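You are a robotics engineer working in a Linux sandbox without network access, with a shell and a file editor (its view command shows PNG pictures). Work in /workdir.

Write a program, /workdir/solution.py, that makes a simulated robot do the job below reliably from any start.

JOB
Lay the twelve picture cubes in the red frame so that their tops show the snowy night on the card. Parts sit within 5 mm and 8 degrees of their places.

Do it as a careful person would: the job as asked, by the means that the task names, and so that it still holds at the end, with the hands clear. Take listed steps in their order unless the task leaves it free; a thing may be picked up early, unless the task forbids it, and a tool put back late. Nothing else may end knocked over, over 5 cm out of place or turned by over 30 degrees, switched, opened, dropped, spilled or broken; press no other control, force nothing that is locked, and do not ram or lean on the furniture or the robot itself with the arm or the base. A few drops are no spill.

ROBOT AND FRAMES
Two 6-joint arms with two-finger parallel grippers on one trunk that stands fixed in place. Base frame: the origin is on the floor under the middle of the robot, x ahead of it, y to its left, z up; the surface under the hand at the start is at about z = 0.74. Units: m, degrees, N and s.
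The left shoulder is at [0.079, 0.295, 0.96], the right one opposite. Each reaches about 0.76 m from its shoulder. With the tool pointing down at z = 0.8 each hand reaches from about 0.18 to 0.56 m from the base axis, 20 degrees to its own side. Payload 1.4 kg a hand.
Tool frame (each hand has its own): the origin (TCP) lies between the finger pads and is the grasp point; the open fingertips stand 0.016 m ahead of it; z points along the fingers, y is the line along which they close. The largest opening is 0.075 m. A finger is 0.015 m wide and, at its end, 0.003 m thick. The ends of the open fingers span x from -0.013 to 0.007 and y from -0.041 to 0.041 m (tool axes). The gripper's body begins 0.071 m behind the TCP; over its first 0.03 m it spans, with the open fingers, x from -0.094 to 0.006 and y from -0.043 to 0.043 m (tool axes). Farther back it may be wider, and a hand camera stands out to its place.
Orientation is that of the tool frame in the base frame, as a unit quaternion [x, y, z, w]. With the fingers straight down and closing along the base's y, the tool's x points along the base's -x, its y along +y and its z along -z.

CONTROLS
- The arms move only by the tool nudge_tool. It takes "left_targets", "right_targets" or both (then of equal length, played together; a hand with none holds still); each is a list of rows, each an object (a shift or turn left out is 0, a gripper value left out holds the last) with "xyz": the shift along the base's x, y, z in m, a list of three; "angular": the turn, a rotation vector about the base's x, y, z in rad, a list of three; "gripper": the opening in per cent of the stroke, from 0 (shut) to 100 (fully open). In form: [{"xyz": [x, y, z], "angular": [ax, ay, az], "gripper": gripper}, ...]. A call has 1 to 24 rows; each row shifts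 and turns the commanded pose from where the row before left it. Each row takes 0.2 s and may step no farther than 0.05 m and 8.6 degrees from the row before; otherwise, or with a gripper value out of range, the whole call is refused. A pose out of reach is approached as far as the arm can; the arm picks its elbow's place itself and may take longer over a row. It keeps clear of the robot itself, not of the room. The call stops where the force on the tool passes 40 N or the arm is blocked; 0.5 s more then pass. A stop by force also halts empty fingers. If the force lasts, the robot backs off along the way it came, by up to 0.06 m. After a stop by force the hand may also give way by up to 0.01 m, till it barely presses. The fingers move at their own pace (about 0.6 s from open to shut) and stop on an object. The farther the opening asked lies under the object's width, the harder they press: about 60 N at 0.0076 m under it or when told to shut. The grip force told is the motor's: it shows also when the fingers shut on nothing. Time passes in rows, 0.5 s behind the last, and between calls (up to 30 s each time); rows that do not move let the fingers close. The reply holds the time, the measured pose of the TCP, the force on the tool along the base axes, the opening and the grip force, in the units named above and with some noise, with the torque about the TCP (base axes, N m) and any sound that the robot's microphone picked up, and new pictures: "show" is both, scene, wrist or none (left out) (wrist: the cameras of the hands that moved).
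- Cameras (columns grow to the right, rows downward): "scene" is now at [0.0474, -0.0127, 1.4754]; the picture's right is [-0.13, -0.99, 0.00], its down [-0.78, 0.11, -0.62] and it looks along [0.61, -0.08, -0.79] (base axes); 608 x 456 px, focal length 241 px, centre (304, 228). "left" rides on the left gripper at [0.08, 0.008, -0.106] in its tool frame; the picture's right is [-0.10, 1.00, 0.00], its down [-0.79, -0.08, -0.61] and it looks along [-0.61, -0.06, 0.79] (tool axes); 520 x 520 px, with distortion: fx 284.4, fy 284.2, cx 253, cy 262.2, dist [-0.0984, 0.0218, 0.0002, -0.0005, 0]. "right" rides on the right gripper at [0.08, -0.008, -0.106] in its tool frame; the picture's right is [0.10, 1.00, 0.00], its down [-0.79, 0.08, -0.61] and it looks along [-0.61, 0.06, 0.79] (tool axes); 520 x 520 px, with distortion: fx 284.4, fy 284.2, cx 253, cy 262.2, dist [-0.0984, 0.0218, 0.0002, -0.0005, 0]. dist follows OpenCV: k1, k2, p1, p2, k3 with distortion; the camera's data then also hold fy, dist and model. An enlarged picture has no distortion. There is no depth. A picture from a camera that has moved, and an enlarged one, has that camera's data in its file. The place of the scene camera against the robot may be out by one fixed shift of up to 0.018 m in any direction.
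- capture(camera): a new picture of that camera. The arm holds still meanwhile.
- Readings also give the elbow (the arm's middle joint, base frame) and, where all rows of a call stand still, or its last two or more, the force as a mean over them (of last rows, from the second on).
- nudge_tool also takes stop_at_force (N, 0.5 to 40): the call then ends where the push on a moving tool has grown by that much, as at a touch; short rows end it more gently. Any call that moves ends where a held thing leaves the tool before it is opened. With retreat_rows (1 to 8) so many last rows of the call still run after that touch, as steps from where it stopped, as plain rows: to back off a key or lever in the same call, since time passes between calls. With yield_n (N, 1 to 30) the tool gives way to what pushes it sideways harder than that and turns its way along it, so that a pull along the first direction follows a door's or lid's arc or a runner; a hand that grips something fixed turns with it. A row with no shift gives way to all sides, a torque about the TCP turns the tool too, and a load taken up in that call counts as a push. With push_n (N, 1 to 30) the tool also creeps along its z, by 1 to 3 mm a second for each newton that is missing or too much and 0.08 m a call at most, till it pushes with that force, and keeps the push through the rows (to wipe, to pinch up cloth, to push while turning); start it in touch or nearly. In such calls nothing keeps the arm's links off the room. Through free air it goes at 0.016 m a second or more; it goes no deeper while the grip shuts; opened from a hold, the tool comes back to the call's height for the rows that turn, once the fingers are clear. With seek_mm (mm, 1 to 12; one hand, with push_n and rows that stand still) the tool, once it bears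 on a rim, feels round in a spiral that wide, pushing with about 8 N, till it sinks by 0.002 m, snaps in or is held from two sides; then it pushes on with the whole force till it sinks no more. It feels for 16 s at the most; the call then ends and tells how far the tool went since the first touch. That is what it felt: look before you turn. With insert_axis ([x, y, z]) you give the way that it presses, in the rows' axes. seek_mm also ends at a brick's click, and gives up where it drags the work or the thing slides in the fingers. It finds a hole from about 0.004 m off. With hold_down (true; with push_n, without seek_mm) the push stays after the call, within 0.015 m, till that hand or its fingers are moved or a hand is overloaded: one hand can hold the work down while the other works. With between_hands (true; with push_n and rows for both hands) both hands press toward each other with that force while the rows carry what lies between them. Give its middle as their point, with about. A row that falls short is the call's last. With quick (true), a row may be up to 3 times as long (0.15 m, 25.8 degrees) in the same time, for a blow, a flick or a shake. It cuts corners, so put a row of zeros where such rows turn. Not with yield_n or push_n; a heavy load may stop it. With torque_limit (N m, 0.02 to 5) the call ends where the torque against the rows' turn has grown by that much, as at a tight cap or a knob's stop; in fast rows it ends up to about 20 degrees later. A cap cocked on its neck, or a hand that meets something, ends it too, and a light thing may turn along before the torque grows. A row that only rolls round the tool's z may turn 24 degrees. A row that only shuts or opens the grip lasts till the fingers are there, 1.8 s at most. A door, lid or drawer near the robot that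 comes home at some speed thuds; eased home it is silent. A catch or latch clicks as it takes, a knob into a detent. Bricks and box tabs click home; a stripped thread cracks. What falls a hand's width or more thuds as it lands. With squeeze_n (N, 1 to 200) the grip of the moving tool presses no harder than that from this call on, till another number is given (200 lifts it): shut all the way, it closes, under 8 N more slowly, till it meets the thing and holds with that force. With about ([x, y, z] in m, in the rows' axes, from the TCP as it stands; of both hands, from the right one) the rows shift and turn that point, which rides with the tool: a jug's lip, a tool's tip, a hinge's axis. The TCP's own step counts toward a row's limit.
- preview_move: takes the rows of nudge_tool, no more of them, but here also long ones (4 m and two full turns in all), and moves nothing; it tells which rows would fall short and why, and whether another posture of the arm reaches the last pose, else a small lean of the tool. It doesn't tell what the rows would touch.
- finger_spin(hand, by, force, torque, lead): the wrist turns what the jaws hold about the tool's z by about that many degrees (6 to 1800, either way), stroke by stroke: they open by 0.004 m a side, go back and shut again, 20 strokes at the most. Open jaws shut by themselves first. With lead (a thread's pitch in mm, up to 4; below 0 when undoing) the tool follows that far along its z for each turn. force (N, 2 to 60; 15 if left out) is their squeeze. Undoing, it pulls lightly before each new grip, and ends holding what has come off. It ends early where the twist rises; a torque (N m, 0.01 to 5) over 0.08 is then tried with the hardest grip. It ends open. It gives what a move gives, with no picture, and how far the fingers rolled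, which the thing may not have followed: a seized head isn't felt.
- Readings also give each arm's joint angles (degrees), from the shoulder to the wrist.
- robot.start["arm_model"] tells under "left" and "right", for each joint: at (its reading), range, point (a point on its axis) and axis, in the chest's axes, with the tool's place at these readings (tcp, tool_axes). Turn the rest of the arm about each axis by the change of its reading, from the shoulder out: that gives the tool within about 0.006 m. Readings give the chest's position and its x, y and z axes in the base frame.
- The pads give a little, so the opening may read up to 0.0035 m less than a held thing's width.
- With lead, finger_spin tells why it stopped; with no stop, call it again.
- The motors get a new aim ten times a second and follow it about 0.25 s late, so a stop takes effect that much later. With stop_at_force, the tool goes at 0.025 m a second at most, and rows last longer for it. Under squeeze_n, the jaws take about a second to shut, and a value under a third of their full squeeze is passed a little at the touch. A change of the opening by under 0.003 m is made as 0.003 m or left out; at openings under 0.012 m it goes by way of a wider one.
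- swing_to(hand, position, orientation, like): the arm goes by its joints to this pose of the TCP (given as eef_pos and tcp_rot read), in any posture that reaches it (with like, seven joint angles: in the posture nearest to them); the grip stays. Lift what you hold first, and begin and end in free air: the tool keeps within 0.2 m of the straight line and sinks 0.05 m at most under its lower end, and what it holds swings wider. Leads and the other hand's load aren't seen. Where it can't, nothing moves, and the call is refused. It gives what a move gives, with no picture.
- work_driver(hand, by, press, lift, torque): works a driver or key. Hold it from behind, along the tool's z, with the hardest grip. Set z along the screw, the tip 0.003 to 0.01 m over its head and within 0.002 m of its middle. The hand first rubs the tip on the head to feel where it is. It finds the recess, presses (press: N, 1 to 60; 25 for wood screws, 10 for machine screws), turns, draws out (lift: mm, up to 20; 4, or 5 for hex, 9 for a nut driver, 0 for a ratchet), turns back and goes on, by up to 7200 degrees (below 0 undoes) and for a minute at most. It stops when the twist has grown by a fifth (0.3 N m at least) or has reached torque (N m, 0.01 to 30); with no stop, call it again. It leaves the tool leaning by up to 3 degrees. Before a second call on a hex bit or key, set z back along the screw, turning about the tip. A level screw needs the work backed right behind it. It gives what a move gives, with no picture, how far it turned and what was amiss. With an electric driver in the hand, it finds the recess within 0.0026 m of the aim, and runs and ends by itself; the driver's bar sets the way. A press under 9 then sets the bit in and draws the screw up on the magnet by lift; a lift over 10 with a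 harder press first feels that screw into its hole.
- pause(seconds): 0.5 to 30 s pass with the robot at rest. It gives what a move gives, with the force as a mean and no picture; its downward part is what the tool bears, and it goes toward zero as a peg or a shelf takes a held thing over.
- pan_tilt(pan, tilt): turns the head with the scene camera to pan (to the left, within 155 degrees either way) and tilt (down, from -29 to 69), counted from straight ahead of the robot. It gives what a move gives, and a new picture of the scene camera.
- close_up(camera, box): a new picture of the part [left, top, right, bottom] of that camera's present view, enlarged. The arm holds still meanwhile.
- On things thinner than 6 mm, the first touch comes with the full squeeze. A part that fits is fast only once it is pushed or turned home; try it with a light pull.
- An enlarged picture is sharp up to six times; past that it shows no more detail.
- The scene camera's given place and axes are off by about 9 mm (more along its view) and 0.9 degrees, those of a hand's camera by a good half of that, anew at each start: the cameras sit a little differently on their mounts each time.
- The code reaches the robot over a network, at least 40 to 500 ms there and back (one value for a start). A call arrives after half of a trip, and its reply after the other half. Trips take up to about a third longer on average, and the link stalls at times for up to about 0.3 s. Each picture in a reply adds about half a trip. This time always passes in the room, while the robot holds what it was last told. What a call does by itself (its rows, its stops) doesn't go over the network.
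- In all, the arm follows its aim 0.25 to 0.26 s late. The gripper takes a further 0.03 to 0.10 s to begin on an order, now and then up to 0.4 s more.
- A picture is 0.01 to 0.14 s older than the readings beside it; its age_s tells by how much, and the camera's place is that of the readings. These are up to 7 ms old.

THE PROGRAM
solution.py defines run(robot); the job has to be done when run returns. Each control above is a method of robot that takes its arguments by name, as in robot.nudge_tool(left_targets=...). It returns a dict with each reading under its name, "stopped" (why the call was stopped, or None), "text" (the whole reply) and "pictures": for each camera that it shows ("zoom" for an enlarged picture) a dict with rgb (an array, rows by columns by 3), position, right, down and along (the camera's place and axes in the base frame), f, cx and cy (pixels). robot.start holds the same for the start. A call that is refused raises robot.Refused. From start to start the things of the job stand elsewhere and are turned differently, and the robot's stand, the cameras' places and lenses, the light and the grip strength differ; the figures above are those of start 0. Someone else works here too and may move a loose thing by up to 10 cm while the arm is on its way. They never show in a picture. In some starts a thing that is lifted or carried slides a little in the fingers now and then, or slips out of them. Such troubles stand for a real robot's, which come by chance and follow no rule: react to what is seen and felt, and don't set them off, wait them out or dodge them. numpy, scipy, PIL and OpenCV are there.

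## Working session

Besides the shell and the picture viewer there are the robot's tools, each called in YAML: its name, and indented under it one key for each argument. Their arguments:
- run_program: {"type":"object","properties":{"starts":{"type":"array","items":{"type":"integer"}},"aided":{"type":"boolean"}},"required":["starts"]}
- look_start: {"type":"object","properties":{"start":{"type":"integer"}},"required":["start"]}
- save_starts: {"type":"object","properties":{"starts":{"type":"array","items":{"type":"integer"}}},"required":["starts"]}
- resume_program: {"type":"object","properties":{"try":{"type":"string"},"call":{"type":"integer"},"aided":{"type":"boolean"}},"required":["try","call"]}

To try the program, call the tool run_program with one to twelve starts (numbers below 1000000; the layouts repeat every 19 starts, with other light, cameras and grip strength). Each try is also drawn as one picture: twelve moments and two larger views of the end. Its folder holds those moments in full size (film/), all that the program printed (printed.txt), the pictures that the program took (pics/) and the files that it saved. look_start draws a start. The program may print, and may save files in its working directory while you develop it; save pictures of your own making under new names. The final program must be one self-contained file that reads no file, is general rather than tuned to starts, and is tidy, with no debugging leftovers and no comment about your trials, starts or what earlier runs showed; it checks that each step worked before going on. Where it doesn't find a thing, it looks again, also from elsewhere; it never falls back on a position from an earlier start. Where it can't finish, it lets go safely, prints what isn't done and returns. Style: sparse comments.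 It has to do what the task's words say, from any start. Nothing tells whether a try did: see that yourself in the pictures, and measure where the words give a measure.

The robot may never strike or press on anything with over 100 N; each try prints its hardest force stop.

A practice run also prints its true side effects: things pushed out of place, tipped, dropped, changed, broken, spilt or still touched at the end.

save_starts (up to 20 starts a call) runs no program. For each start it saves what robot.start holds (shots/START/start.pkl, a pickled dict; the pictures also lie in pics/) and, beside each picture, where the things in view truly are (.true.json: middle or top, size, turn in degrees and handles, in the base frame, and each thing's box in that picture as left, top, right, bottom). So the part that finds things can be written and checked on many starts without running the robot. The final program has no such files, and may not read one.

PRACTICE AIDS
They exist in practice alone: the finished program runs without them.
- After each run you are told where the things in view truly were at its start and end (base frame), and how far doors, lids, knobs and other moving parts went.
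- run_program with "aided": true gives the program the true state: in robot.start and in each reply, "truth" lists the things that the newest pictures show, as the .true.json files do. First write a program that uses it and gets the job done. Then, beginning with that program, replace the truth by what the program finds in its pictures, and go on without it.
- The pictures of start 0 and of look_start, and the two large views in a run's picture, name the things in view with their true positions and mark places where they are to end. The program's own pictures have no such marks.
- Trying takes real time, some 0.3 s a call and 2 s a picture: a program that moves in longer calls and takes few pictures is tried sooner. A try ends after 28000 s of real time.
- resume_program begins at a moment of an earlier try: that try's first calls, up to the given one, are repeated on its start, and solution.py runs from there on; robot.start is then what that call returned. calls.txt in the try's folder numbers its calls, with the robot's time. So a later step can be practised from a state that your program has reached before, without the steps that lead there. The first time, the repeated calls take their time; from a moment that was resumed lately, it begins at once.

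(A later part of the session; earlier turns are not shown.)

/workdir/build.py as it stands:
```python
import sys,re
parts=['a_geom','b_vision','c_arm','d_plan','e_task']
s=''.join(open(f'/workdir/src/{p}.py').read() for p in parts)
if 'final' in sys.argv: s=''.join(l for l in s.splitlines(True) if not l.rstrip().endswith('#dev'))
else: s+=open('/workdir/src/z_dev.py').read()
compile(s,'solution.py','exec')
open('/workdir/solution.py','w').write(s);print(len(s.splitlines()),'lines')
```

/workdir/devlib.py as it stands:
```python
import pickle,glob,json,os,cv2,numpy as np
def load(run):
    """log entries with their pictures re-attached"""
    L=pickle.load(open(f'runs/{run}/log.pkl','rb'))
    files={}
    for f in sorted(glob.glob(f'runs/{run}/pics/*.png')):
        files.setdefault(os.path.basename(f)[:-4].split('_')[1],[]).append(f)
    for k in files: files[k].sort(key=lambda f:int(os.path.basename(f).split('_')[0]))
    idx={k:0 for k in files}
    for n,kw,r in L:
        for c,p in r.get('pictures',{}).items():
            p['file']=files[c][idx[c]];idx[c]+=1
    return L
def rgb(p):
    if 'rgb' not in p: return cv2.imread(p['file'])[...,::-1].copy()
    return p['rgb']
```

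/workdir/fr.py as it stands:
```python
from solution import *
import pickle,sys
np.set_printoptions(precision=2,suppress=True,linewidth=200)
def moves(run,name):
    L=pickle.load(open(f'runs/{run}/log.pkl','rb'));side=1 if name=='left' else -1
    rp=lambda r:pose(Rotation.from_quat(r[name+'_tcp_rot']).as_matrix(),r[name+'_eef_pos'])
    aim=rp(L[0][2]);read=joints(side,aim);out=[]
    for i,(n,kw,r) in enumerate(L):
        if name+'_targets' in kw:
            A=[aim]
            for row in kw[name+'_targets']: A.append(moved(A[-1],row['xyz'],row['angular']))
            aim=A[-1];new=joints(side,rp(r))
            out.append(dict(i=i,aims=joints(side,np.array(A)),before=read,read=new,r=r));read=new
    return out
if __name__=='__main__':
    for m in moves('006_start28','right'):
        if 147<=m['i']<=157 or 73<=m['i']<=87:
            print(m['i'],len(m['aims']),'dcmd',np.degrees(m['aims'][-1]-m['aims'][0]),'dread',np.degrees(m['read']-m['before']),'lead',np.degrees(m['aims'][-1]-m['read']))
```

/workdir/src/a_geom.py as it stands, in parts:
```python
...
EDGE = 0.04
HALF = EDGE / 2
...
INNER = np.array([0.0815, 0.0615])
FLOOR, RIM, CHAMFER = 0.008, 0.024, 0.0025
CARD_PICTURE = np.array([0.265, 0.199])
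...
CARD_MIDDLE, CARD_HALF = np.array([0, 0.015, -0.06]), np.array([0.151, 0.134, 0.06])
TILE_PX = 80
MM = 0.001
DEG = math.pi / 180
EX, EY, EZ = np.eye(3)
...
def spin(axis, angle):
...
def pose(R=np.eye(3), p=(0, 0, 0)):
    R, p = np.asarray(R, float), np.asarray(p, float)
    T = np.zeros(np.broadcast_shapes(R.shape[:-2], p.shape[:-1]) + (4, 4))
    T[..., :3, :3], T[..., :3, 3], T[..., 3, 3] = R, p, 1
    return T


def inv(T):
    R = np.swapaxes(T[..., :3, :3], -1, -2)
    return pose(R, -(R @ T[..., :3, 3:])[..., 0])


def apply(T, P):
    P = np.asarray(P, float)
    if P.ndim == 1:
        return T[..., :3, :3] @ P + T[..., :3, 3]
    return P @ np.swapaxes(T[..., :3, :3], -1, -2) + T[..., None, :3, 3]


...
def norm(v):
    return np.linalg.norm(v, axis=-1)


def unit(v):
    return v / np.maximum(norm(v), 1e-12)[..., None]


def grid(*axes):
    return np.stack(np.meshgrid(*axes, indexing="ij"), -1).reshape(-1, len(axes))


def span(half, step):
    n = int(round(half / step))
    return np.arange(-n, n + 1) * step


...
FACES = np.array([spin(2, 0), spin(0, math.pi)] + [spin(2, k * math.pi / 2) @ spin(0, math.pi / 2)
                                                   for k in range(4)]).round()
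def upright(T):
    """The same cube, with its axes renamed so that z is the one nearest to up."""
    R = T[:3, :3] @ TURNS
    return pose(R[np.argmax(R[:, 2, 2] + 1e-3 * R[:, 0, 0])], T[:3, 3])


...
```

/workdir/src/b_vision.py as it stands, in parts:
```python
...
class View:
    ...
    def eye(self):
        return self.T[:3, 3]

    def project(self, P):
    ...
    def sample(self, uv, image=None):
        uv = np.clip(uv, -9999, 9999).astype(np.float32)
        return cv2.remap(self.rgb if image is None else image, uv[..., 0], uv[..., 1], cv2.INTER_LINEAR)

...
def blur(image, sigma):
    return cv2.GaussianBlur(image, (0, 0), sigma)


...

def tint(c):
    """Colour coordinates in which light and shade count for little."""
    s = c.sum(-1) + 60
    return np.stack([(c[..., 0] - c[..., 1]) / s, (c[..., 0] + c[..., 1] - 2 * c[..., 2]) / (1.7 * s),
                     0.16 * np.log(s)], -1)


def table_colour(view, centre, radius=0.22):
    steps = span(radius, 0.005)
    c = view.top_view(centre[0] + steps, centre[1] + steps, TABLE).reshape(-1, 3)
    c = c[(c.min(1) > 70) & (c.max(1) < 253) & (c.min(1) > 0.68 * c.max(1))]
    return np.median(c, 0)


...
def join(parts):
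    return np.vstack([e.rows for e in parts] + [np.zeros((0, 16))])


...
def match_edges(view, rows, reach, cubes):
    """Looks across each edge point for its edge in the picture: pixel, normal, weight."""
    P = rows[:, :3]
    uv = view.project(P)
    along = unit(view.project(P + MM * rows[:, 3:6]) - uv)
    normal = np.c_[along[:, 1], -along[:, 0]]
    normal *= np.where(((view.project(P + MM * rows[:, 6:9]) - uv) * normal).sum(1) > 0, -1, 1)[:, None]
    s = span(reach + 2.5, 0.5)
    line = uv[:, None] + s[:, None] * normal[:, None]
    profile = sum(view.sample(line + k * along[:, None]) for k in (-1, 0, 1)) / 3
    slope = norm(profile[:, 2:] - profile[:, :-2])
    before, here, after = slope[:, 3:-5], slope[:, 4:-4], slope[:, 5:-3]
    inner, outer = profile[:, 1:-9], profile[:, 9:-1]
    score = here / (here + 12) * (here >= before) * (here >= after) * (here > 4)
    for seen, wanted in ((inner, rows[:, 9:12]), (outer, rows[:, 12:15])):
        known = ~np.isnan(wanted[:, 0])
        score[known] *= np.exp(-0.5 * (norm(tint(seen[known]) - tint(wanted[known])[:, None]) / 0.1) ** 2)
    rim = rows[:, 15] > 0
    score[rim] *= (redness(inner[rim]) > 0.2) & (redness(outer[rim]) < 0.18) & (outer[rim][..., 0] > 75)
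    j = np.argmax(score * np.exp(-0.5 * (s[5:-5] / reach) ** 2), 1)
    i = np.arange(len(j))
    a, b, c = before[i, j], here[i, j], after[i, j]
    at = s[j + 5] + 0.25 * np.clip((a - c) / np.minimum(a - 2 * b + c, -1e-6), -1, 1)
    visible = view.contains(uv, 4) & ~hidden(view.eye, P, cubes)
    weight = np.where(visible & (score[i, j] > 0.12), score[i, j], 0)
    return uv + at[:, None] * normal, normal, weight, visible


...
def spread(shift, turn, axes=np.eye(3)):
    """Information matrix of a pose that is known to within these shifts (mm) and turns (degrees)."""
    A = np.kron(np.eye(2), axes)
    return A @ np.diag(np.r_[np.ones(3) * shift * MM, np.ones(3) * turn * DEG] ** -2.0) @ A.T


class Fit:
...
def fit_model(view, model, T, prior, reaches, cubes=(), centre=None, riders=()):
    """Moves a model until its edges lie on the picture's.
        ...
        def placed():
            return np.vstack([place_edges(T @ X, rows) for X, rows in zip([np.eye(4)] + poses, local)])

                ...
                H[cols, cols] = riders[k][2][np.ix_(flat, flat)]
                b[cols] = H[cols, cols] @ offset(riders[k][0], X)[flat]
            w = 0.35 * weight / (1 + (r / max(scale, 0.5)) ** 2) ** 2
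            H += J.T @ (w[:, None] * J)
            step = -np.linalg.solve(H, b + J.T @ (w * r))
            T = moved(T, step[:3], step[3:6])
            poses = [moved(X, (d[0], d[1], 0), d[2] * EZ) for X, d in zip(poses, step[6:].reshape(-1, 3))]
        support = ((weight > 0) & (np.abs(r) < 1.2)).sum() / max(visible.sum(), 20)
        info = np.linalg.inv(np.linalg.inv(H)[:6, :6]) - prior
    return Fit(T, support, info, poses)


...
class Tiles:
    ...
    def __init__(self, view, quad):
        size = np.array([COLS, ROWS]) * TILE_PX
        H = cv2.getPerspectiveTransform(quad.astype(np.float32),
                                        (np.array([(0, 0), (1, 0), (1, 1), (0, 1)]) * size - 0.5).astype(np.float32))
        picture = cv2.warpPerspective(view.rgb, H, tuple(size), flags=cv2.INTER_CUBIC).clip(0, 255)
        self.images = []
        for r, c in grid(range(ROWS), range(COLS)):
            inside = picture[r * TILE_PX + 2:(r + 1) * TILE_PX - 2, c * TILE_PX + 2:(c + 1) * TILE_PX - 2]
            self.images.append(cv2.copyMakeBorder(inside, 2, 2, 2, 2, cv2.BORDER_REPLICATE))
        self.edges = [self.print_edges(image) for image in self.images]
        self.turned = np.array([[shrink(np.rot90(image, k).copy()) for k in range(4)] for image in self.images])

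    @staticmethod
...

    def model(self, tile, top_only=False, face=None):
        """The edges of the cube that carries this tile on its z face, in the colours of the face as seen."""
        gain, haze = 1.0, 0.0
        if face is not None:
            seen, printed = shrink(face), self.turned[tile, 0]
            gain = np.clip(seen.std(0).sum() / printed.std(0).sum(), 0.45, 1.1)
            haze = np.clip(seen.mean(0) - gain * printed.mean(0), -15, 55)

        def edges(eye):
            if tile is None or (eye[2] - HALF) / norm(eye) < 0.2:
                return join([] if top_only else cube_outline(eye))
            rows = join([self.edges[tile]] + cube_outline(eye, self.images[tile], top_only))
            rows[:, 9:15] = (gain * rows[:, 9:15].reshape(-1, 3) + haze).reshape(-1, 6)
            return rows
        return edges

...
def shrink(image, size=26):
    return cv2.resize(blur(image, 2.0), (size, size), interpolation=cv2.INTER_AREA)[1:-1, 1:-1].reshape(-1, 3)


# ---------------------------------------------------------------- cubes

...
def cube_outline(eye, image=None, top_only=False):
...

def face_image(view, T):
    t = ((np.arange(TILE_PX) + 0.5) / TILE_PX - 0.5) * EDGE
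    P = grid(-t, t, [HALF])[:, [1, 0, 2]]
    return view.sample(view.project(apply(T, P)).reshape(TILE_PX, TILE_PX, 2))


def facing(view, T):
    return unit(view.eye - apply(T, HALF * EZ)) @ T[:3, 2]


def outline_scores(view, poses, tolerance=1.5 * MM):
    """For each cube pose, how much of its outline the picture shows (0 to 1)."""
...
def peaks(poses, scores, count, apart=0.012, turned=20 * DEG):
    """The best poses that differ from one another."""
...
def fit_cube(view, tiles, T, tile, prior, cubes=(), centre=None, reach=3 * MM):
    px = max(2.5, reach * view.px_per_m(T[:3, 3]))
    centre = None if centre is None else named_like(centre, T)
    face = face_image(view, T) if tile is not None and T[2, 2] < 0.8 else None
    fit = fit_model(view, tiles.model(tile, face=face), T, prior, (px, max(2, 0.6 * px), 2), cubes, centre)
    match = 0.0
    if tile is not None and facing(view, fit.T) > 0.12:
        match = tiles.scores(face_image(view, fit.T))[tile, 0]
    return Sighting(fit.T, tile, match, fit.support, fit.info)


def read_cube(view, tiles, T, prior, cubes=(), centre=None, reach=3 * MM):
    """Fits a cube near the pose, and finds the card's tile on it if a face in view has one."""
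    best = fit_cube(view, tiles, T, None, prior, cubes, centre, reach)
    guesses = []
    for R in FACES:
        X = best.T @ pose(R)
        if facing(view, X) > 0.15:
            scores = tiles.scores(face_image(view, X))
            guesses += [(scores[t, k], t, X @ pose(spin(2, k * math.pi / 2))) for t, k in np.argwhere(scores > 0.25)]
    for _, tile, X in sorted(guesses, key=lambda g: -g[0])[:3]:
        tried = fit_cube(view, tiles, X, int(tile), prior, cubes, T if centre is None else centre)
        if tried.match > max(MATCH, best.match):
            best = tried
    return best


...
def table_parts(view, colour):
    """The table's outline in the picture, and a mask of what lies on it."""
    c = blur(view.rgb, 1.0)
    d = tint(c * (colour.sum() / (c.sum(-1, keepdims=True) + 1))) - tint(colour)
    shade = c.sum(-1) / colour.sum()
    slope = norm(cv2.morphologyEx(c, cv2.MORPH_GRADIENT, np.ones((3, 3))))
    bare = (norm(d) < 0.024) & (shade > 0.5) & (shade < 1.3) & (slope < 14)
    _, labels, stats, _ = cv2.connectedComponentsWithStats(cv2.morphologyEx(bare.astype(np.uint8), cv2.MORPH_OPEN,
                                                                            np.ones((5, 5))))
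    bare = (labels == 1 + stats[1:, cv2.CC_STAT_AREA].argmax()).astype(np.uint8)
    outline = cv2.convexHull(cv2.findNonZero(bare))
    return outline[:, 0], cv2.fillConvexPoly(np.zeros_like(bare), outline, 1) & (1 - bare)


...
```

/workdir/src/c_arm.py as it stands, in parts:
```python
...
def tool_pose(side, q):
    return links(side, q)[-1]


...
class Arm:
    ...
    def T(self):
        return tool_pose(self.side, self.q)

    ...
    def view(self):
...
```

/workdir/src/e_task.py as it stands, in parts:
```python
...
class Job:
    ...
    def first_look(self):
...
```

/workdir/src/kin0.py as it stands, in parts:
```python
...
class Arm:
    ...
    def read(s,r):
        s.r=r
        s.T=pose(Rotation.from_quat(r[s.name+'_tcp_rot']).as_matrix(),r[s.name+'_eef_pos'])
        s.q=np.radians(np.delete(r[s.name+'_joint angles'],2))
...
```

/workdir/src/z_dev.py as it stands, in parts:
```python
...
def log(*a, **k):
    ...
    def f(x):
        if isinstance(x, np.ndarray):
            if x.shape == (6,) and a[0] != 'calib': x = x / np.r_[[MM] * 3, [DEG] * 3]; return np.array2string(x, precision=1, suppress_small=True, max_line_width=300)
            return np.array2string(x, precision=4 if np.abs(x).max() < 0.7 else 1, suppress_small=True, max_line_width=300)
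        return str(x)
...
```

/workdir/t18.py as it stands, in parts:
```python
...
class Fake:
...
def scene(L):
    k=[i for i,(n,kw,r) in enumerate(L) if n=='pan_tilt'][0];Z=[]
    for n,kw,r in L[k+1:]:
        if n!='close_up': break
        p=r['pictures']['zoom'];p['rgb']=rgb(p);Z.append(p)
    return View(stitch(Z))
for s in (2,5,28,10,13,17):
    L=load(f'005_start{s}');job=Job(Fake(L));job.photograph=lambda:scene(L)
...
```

```bash
cd /workdir && cat > t19.py <<'E'
from fr import *
for s in (5,28):
    D=pickle.load(open(f'runs/007_start{s}/x1.pkl','rb'))
    print('start',s)
    for kind in range(5):
        d=[x for x in D if x[0]==kind];q0,q1,be,a,b=[np.array([x[k] for x in d]) for k in range(1,6)]
        e=(tool_pose(1,b)[:,:3,3]-tool_pose(1,q1)[:,:3,3])*1000
        print(kind,'lead mean',np.degrees((q1-b).mean(0)),'sd',np.degrees((q1-b).std(0)),'creep',np.degrees((b-a).std(0)),'xyz',e.mean(0),e.std(0))
    d=[x for x in D if x[0]<2]
    for j in (1,2,3):
        print(j,' '.join(f"{np.degrees(x[2]-x[3])[j]:.1f}>{np.degrees(x[2]-x[5])[j]:.2f}{'s' if x[0] else ''}" for x in sorted(d,key=lambda x:(x[2]-x[3])[j])[::2]))
E
python3 t19.py
```

```text
start 5
0 lead mean [-0.01 -0.04 -0.09 -0.06  0.05 -0.05] sd [0.15 0.66 0.56 0.44 0.26 0.34] creep [0.02 0.03 0.05 0.04 0.03 0.02] xyz [-0.68 -0.01 -0.6 ] [1.37 1.09 5.25]
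1 lead mean [-0.01  0.11 -0.21  0.01  0.06 -0.08] sd [0.17 0.64 0.47 0.38 0.27 0.35] creep [0.02 0.03 0.04 0.04 0.04 0.01] xyz [-0.88  0.06 -0.2 ] [1.29 1.18 3.62]
2 lead mean [ 0.04  0.02 -0.12 -0.07  0.1  -0.01] sd [0.1  0.18 0.29 0.19 0.14 0.14] creep [0.02 0.01 0.03 0.02 0.03 0.02] xyz [-0.87  0.3  -0.38] [0.81 0.61 0.77]
3 lead mean [-0.   -0.13 -0.08 -0.12  0.03 -0.07] sd [0.08 0.2  0.29 0.17 0.11 0.1 ] creep [0.02 0.03 0.04 0.05 0.03 0.01] xyz [-1.03  0.24 -1.09] [0.8  0.49 0.58]
4 lead mean [ 0.03 -0.06 -0.14 -0.02  0.05 -0.02] sd [0.1  0.14 0.24 0.22 0.12 0.11] creep [0.02 0.02 0.03 0.03 0.01 0.01] xyz [-0.79  0.35 -0.94] [0.65 0.49 0.67]
1 -1.7>-0.69 -1.7>-0.74s -1.3>-1.25 -1.0>-0.68 -0.9>-0.86s -0.9>-0.74 -0.7>-0.58 -0.6>-0.46s -0.5>-0.28 -0.4>-0.48 -0.4>-0.33 -0.3>-0.25 -0.1>-0.02 -0.0>-0.14s 0.2>0.21 0.4>0.41s 0.4>0.38s 0.6>0.65 0.9>0.59s 1.0>0.71s 1.1>0.94s 1.2>0.81 1.3>0.74s 1.3>0.79s 1.3>1.00s 1.5>0.77
2 -6.7>-0.92 -4.3>-0.46 -4.2>-0.66s -3.5>-0.93 -2.8>0.04 -2.7>-0.81s -1.8>-0.69s -1.6>-0.90s -1.2>-0.26s -1.1>-0.37s -0.5>-0.56 -0.4>-0.46 -0.0>0.09s 0.1>0.07s 0.4>0.40s 0.6>0.18 0.8>0.07 0.9>0.15 2.0>-0.17s 2.1>0.22 2.3>-0.09s 2.9>0.01 3.1>0.16s 3.3>0.32 3.5>-0.26 4.7>0.72s
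3 -6.0>-0.72s -4.9>-0.72s -4.7>-0.36s -4.4>-0.36 -4.0>0.11s -3.8>-0.30s -3.6>-0.45 -3.1>-0.26 -1.7>-0.25 -1.5>-0.10s -0.9>-0.74s -0.4>0.02s -0.3>-0.31 -0.0>-0.03 0.1>0.10s 0.2>0.12 0.3>0.31 0.6>0.36s 1.0>0.24s 1.3>0.45s 3.3>0.42s 3.5>-0.10 4.1>0.49s 4.6>0.49 4.7>0.27s 5.1>0.41
start 28
0 lead mean [ 0.03  0.   -0.57  0.32 -0.03  0.07] sd [0.18 0.6  0.6  0.43 0.3  0.31] creep [0.04 0.04 0.07 0.05 0.02 0.04] xyz [-1.34  0.91 -2.41] [1.78 1.43 4.29]
1 lead mean [-0.01 -0.02 -0.32  0.12 -0.06 -0.04] sd [0.19 0.67 0.64 0.43 0.26 0.26] creep [0.03 0.06 0.07 0.09 0.03 0.04] xyz [-1.01  0.52 -1.46] [1.5  1.23 4.14]
2 lead mean [ 0.01 -0.01 -0.5   0.26 -0.    0.04] sd [0.07 0.25 0.31 0.18 0.08 0.16] creep [0.02 0.03 0.05 0.05 0.02 0.03] xyz [-1.41  0.68 -2.14] [0.94 0.6  0.77]
3 lead mean [-0.   -0.08 -0.5   0.17 -0.04 -0.04] sd [0.1  0.28 0.27 0.17 0.1  0.12] creep [0.04 0.02 0.03 0.04 0.03 0.04] xyz [-1.79  0.8  -2.57] [0.98 0.68 1.37]
4 lead mean [ 0.04 -0.06 -0.51  0.26 -0.01 -0.03] sd [0.08 0.24 0.32 0.23 0.09 0.11] creep [0.01 0.02 0.03 0.03 0.02 0.02] xyz [-1.42  0.82 -2.51] [0.88 0.7  0.6 ]
1 -1.9>-0.89s -1.5>-0.81s -1.2>-1.11 -1.0>-1.02s -0.9>-0.52 -0.7>-0.38 -0.7>-0.59 -0.6>-0.65 -0.6>-0.52 -0.4>-0.43 -0.4>-0.21s -0.3>-0.26 0.0>-0.11s 0.1>-0.04 0.2>0.09 0.3>0.21s 0.3>0.36s 0.4>0.25 0.5>0.43 0.7>0.28s 0.8>0.63 0.9>0.51 1.0>0.94s 1.2>0.96s 1.9>1.41 2.0>0.85s
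2 -5.2>-1.10s -4.6>-1.67 -4.0>-1.28 -3.2>-1.72 -2.5>-0.87 -2.2>-1.12s -1.8>-1.41s -1.3>-0.79 -1.2>-0.64 -1.0>-0.87 -0.8>-0.76s -0.6>-0.52 -0.5>-0.19 -0.4>-0.45 -0.4>-0.42 -0.1>-0.05 0.1>0.06 0.4>-0.36s 0.5>0.23 0.8>0.41s 1.2>0.57s 1.6>0.21s 2.3>0.00s 2.9>0.06s 3.2>-0.10s 3.4>0.75
3 -5.5>-0.40s -4.8>-0.32 -4.5>0.01 -3.8>-0.08s -3.5>-0.11 -1.1>-0.43s -0.8>-0.47 -0.5>0.03s -0.2>-0.24s 0.0>0.09s 0.1>0.10s 0.2>-0.19 0.3>0.32s 0.5>0.34s 0.5>0.13s 0.6>0.29 0.7>0.54 0.8>0.51 1.1>0.71s 1.3>0.15s 1.4>1.07 1.5>0.41 1.7>0.50 4.5>0.89 5.3>0.63 5.7>0.88
```

```bash
cd /workdir && python3 - <<'E'
def sub(f,a,b,n=1):
    s=open(f).read();assert s.count(a)>=1,(f,a);open(f,'w').write(s.replace(a,b))
def cut(f,a,b,new):
    s=open(f).read();i=s.index(a);j=s.index(b,i) if b else len(s);open(f,'w').write(s[:i]+new+s[j:])
A,B,C,D,E_=[f'src/{n}.py' for n in ('a_geom','b_vision','c_arm','d_plan','e_task')]
sub(A,'FLOOR, RIM, CHAMFER = 0.008,','FLOOR, RIM, CHAMFER = 0.009,')
cut(B,'def tint(c):','def table_colour','''def chroma(c):
    return np.stack([c[..., 0] - c[..., 1], (c[..., 0] + c[..., 1] - 2 * c[..., 2]) / 1.7], -1)


def likeness(seen, printed):
    """Near 1 where shade or glare could make the printed colour look like the seen one."""
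    a, b = chroma(seen), chroma(printed)
    gain = np.clip((a * b).sum(-1) / ((b * b).sum(-1) + 1), 0.35, 1.15)
    dark = np.maximum(0.5 * printed.mean(-1) - seen.mean(-1), 0)
    return np.exp(-0.5 * ((norm(a - gain[..., None] * b) / (16 + 0.12 * norm(b))) ** 2 + (dark / 20) ** 2))


''')
cut(B,'    for seen, wanted in ((inner','    rim = rows','''    for seen, printed in ((inner, rows[:, None, 9:12]), (outer, rows[:, None, 12:15])):
        known = ~np.isnan(printed[:, 0, 0])
        score[known] *= likeness(seen[known], printed[known])
    score[known] *= (unit(inner[known] - outer[known]) * unit(rows[known, None, 9:12] - printed[known])).sum(-1) > 0.6
''')
sub(B,"""    d = tint(c * (colour.sum() / (c.sum(-1, keepdims=True) + 1))) - tint(colour)
    shade = c.sum(-1) / colour.sum()
""","""    shade = c.sum(-1) / colour.sum()
    d = chroma(c / (shade[..., None] + 0.01) - colour) / colour.sum()
""")
sub(B,"(norm(d) < 0.024)","(norm(d) < 0.028)")
cut(B,'    def model(self, tile, top_only=False, face=None):','# ---------------------------------------------------------------- cubes','''    def model(self, tile, top_only=False):
        """The edges of the cube that carries this tile on its z face."""
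        def edges(eye):
            if tile is None or (eye[2] - HALF) / norm(eye - HALF * EZ) < 0.3:
                return join([] if top_only else cube_outline(eye))
            return join([self.edges[tile]] + cube_outline(eye, self.images[tile], top_only))
        return edges

    def scores(self, face):
        """How well a face's picture agrees with each tile in each of its four turns (1 at best)."""
        score = 1.0
        for a, b, noise in zip(traits(face), self.traits, (2, 4)):
            score = score * np.maximum(b @ a, 0) / np.sqrt((a @ a + noise ** 2 * a.size) * (b * b).sum(-1))
        return score

    def search(self, view, T, tile, radius, yaws):
        """Slides and turns a cube's pose in the plane of its z face to where the picture is most like the tile."""
        step = EDGE / SMALL_PX
        margin = round(radius / step)
        pattern = detail(cv2.resize(self.images[tile], (SMALL_PX, SMALL_PX), interpolation=cv2.INTER_AREA))[1:-1, 1:-1]
        found = []
        for yaw in yaws:
            X = T @ pose(spin(2, yaw))
            image = detail(face_image(view, X, SMALL_PX + 2 * margin, step))[1:-1, 1:-1]
            _, score, _, (i, j) = cv2.minMaxLoc(cv2.matchTemplate(image, pattern, cv2.TM_CCOEFF_NORMED))
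            found.append((score, X @ pose(p=((i - margin) * step, (margin - j) * step, 0))))
        return max(found, key=lambda f: f[0])[1]


def detail(image):
    """A picture's hues, and its brightness without the slow changes that glare and shade bring."""
    image = blur(image, 0.7)
    light = image.mean(-1)
    return np.dstack([chroma(image), 1.5 * (light - blur(light, 4))]).astype(np.float32)


def traits(face):
    """A face's pattern and its hues."""
    small = detail(cv2.resize(face, (SMALL_PX, SMALL_PX), interpolation=cv2.INTER_AREA))[1:-1, 1:-1]
    return (small - small.mean((0, 1))).ravel(), small[..., :2].ravel()


''')
sub(B,"""        self.turned = np.array([[shrink(np.rot90(image, k).copy()) for k in range(4)] for image in self.images])
""","""        turned = [traits(np.rot90(image, k).copy()) for image in self.images for k in range(4)]
        self.traits = [np.reshape(rows, (len(self.images), 4, -1)) for rows in zip(*turned)]
""")
cut(B,'def face_image(','def facing(','''def face_image(view, T, size=TILE_PX, step=EDGE / TILE_PX):
    t = (np.arange(size) - (size - 1) / 2) * step
    P = grid(-t, t, [HALF])[:, [1, 0, 2]]
    return view.sample(view.project(apply(T, P)).reshape(size, size, 2))


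''')
sub(A,'TILE_PX = 80','TILE_PX, SMALL_PX = 80, 32')
sub(B,'''    face = face_image(view, T) if tile is not None and T[2, 2] < 0.8 else None
    fit = fit_model(view, tiles.model(tile, face=face),''','''    fit = fit_model(view, tiles.model(tile),''')
sub(B,'''        info = np.linalg.inv(np.linalg.inv(H)[:6, :6]) - prior
''','''        info = np.linalg.inv(np.linalg.inv(H)[:6, :6]) - prior
    if len(owner): log('draw', uv=view.project(placed()[visible, :3]), good=((weight > 0) & (np.abs(r) < 1.2))[visible])  #dev
''')
sub(B,'''def read_cube(''','''def locate_cube(view, tiles, guess, tile, prior, radius, turn, cubes=()):
    """Finds a known cube that may have slid by the radius and turned about the upright."""
    best = fit_cube(view, tiles, guess, tile, prior, cubes)
    if best.support < 0.8:
        shifts = grid(span(radius, 0.002), span(radius, 0.002), span(turn, 4 * DEG))
        poses = pose(spin(2, shifts[:, 2]) @ guess[:3, :3], guess[:3, 3] + shifts * (1, 1, 0))
        starts = [T for _, T in peaks(poses, outline_scores(view, poses), 4, 0.005, 7 * DEG)]
        if tile is not None and guess[2, 2] > 0.9:
            starts.append(tiles.search(view, guess, tile, radius, span(turn, 4 * DEG)))
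        best = max([best] + [fit_cube(view, tiles, T, tile, prior, cubes) for T in starts], key=lambda s: s.merit)
    return best


def read_cube(''')
E
cat > t20.py <<'E'
from t18 import *
E
sed -i 's/^for s in (2,5,28,10,13,17):/for s in (2,5,28,10,13,17) if __name__=="__main__" else ():/' t18.py
cat > t20.py <<'E'
from t18 import *
wrong=[];other=[];right=[]
for s in (2,5,28,10,13,17):
    L=load(f'005_start{s}');job=Job(Fake(L));v=scene(L);job.photograph=lambda:v
    job.first_look();tiles=job.tiles;print(s,len(job.table.cubes),sum(c.tile is not None for c in job.table.cubes))
    for c in job.table.cubes:
        if c.tile is None: continue
        g=fit_cube(v,tiles,c.T,c.tile,spread((5,5,3),(1,1,6)));right.append((round(float(g.match),2),round(float(g.support),2),g.tile))
        S=tiles.scores(face_image(v,g.T));S[g.tile,0]=0;wrong.append((round(float(S.max()),2),g.tile,int(S.argmax()//4)))
        for R in FACES[1:]:
            X=g.T@pose(R)
            if facing(v,X)>0.15: 
                S=tiles.scores(face_image(v,X));other.append((round(float(S.max()),2),g.tile,int(S.argmax()//4)))
print(sorted(right)[:22]);print(sorted(wrong)[::-1][:8]);print(sorted(other)[::-1][:12])
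E
python3 build.py; python3 t20.py
```

```text
1570 lines
2 12 12
5 12 12
28 12 12
10 12 12
13 12 11
17 12 12
[(0.62, 0.99, 1), (0.66, 0.99, 1), (0.75, 0.89, 8), (0.77, 0.89, 8), (0.77, 0.89, 8), (0.78, 0.93, 8), (0.82, 0.92, 8), (0.83, 0.98, 7), (0.87, 0.96, 7), (0.87, 0.97, 1), (0.87, 0.98, 7), (0.9, 0.82, 7), (0.9, 0.95, 1), (0.9, 0.97, 1), (0.94, 0.84, 7), (0.94, 0.94, 2), (0.95, 0.96, 1), (0.95, 0.98, 2), (0.96, 0.87, 7), (0.96, 0.93, 10), (0.96, 0.95, 9), (0.96, 0.96, 10)]
[(0.41, 1, 1), (0.38, 1, 1), (0.36, 1, 1), (0.36, 1, 1), (0.26, 1, 1), (0.24, 6, 7), (0.24, 6, 7), (0.24, 6, 7)]
[(0.47, 9, 6), (0.45, 6, 11), (0.44, 6, 11), (0.43, 6, 11), (0.43, 6, 11), (0.42, 9, 6), (0.41, 4, 2), (0.38, 6, 2), (0.34, 1, 2), (0.32, 7, 2), (0.32, 1, 2), (0.31, 7, 2)]
```

```bash
cd /workdir && ls && wc -l src/*.py && cat build.py && cat src/a_geom.py
```

```text
build.py
cal.pkl
cal2.pkl
devlib.py
fr.py
mont.py
montage.py
pics
runs
shots
show.py
solution.py
src
start0
t1.py
t10.py
t11.py
t12.py
t13.py
t14.py
t15.py
t16.py
t17.py
t18.py
t19.py
t2.py
t20.py
t3.py
t4.py
t5.py
t6.py
t7.py
t8.py
t9.py
v
  162 src/a_geom.py
  555 src/b_vision.py
  173 src/c_arm.py
  208 src/d_plan.py
   35 src/e1.py
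   47 src/e2.py
  438 src/e_task.py
   86 src/kin0.py
   20 src/x1.py
   34 src/z_dev.py
 1758 total
import sys,re
parts=['a_geom','b_vision','c_arm','d_plan','e_task']
s=''.join(open(f'/workdir/src/{p}.py').read() for p in parts)
if 'final' in sys.argv: s=''.join(l for l in s.splitlines(True) if not l.rstrip().endswith('#dev'))
else: s+=open('/workdir/src/z_dev.py').read()
compile(s,'solution.py','exec')
open('/workdir/solution.py','w').write(s);print(len(s.splitlines()),'lines')
"""Lays the twelve picture cubes in the red frame so that their tops show the card."""
import itertools
import math

import cv2
import numpy as np
from scipy.optimize import least_squares
from scipy.spatial.transform import Rotation

TABLE = 0.74
EDGE = 0.04
HALF = EDGE / 2
COLS, ROWS = 4, 3
# The frame's x runs along its long side, its y away from the label.
OUTER = np.array([0.0935, 0.0735])
INNER = np.array([0.0815, 0.0615])
FLOOR, RIM, CHAMFER = 0.009, 0.024, 0.0025
CARD_PICTURE = np.array([0.265, 0.199])
# A box round the card and its stand, in the frame of its picture.
CARD_MIDDLE, CARD_HALF = np.array([0, 0.015, -0.06]), np.array([0.151, 0.134, 0.06])
TILE_PX, SMALL_PX = 80, 32
MM = 0.001
DEG = math.pi / 180
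EX, EY, EZ = np.eye(3)


class Trouble(Exception):
    """A step did not work out; the table has to be looked over again."""


# ---------------------------------------------------------------- geometry

def rot(v):
    return Rotation.from_rotvec(v).as_matrix()


def rotvec(R):
    return Rotation.from_matrix(R).as_rotvec()


def spin(axis, angle):
    angle = np.asarray(angle, float)
    i, j = (axis + 1) % 3, (axis + 2) % 3
    R = np.zeros(angle.shape + (3, 3))
    R[..., axis, axis] = 1
    R[..., i, i] = R[..., j, j] = np.cos(angle)
    R[..., j, i] = np.sin(angle)
    R[..., i, j] = -np.sin(angle)
    return R


def pose(R=np.eye(3), p=(0, 0, 0)):
    R, p = np.asarray(R, float), np.asarray(p, float)
    T = np.zeros(np.broadcast_shapes(R.shape[:-2], p.shape[:-1]) + (4, 4))
    T[..., :3, :3], T[..., :3, 3], T[..., 3, 3] = R, p, 1
    return T


def inv(T):
    R = np.swapaxes(T[..., :3, :3], -1, -2)
    return pose(R, -(R @ T[..., :3, 3:])[..., 0])


def apply(T, P):
    P = np.asarray(P, float)
    if P.ndim == 1:
        return T[..., :3, :3] @ P + T[..., :3, 3]
    return P @ np.swapaxes(T[..., :3, :3], -1, -2) + T[..., None, :3, 3]


def moved(T, shift=(0, 0, 0), turn=(0, 0, 0)):
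    return pose(rot(turn) @ T[..., :3, :3], T[..., :3, 3] + shift)


def raised(T, height):
    return moved(T, height * EZ)


def offset(A, B):
    """Shift and turn that take pose A to pose B."""
    return np.r_[B[:3, 3] - A[:3, 3], rotvec(B[:3, :3] @ A[:3, :3].T)]


def norm(v):
    return np.linalg.norm(v, axis=-1)


def unit(v):
    return v / np.maximum(norm(v), 1e-12)[..., None]


def grid(*axes):
    return np.stack(np.meshgrid(*axes, indexing="ij"), -1).reshape(-1, len(axes))


def span(half, step):
    n = int(round(half / step))
    return np.arange(-n, n + 1) * step


def far_apart(points, count, first=0):
    chosen = [first]
    while len(chosen) < min(count, len(points)):
        chosen.append(int(norm(points[:, None] - points[chosen]).min(1).argmax()))
    return chosen


def yaw_of(T):
    return math.atan2(T[1, 0], T[0, 0])


def flat_poses(xy_yaw, z):
    a = np.asarray(xy_yaw, float)
    return pose(spin(2, a[..., 2]), np.concatenate([a[..., :2], np.full_like(a[..., :1], z)], -1))


TURNS = np.round(Rotation.create_group("O").as_matrix())
FACES = np.array([spin(2, 0), spin(0, math.pi)] + [spin(2, k * math.pi / 2) @ spin(0, math.pi / 2)
                                                   for k in range(4)]).round()


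def upright(T):
    """The same cube, with its axes renamed so that z is the one nearest to up."""
    R = T[:3, :3] @ TURNS
    return pose(R[np.argmax(R[:, 2, 2] + 1e-3 * R[:, 0, 0])], T[:3, 3])


def named_like(T, other):
    """The same cube, with its axes renamed to lie nearest to those of another pose."""
    R = T[:3, :3] @ TURNS
    return pose(R[np.argmax((R * other[:3, :3]).sum((1, 2)))], T[:3, 3])


def lean(T):
    return math.acos(min(1.0, np.abs(T[2, :3]).max()))


def levelled(T, z):
    """The nearest pose of a cube that lies flat with its middle at height z."""
    U = upright(T)
    return named_like(flat_poses([U[0, 3], U[1, 3], yaw_of(U)], z), T)


def box_corners(half):
    return grid(*[(-h, h) for h in half])


def box_distance(P, T, half):
    d = np.abs((P - T[:3, 3]) @ T[:3, :3]) - half
    return norm(np.maximum(d, 0)) + np.minimum(d.max(-1), 0)


def hidden(eye, P, cubes):
    """Which points are behind one of the cubes, seen from the eye."""
    out = np.zeros(len(P), bool)
    for T in cubes:
        o = (eye - T[:3, 3]) @ T[:3, :3]
        d = (P - eye) @ T[:3, :3] + 1e-12
        a, b = (-HALF - MM - o) / d, (HALF + MM - o) / d
        near, far = np.minimum(a, b).max(1), np.maximum(a, b).min(1)
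        out |= (near < far) & (near > 0) & ((1 - near) * norm(d) > 4 * MM)
    return out
```

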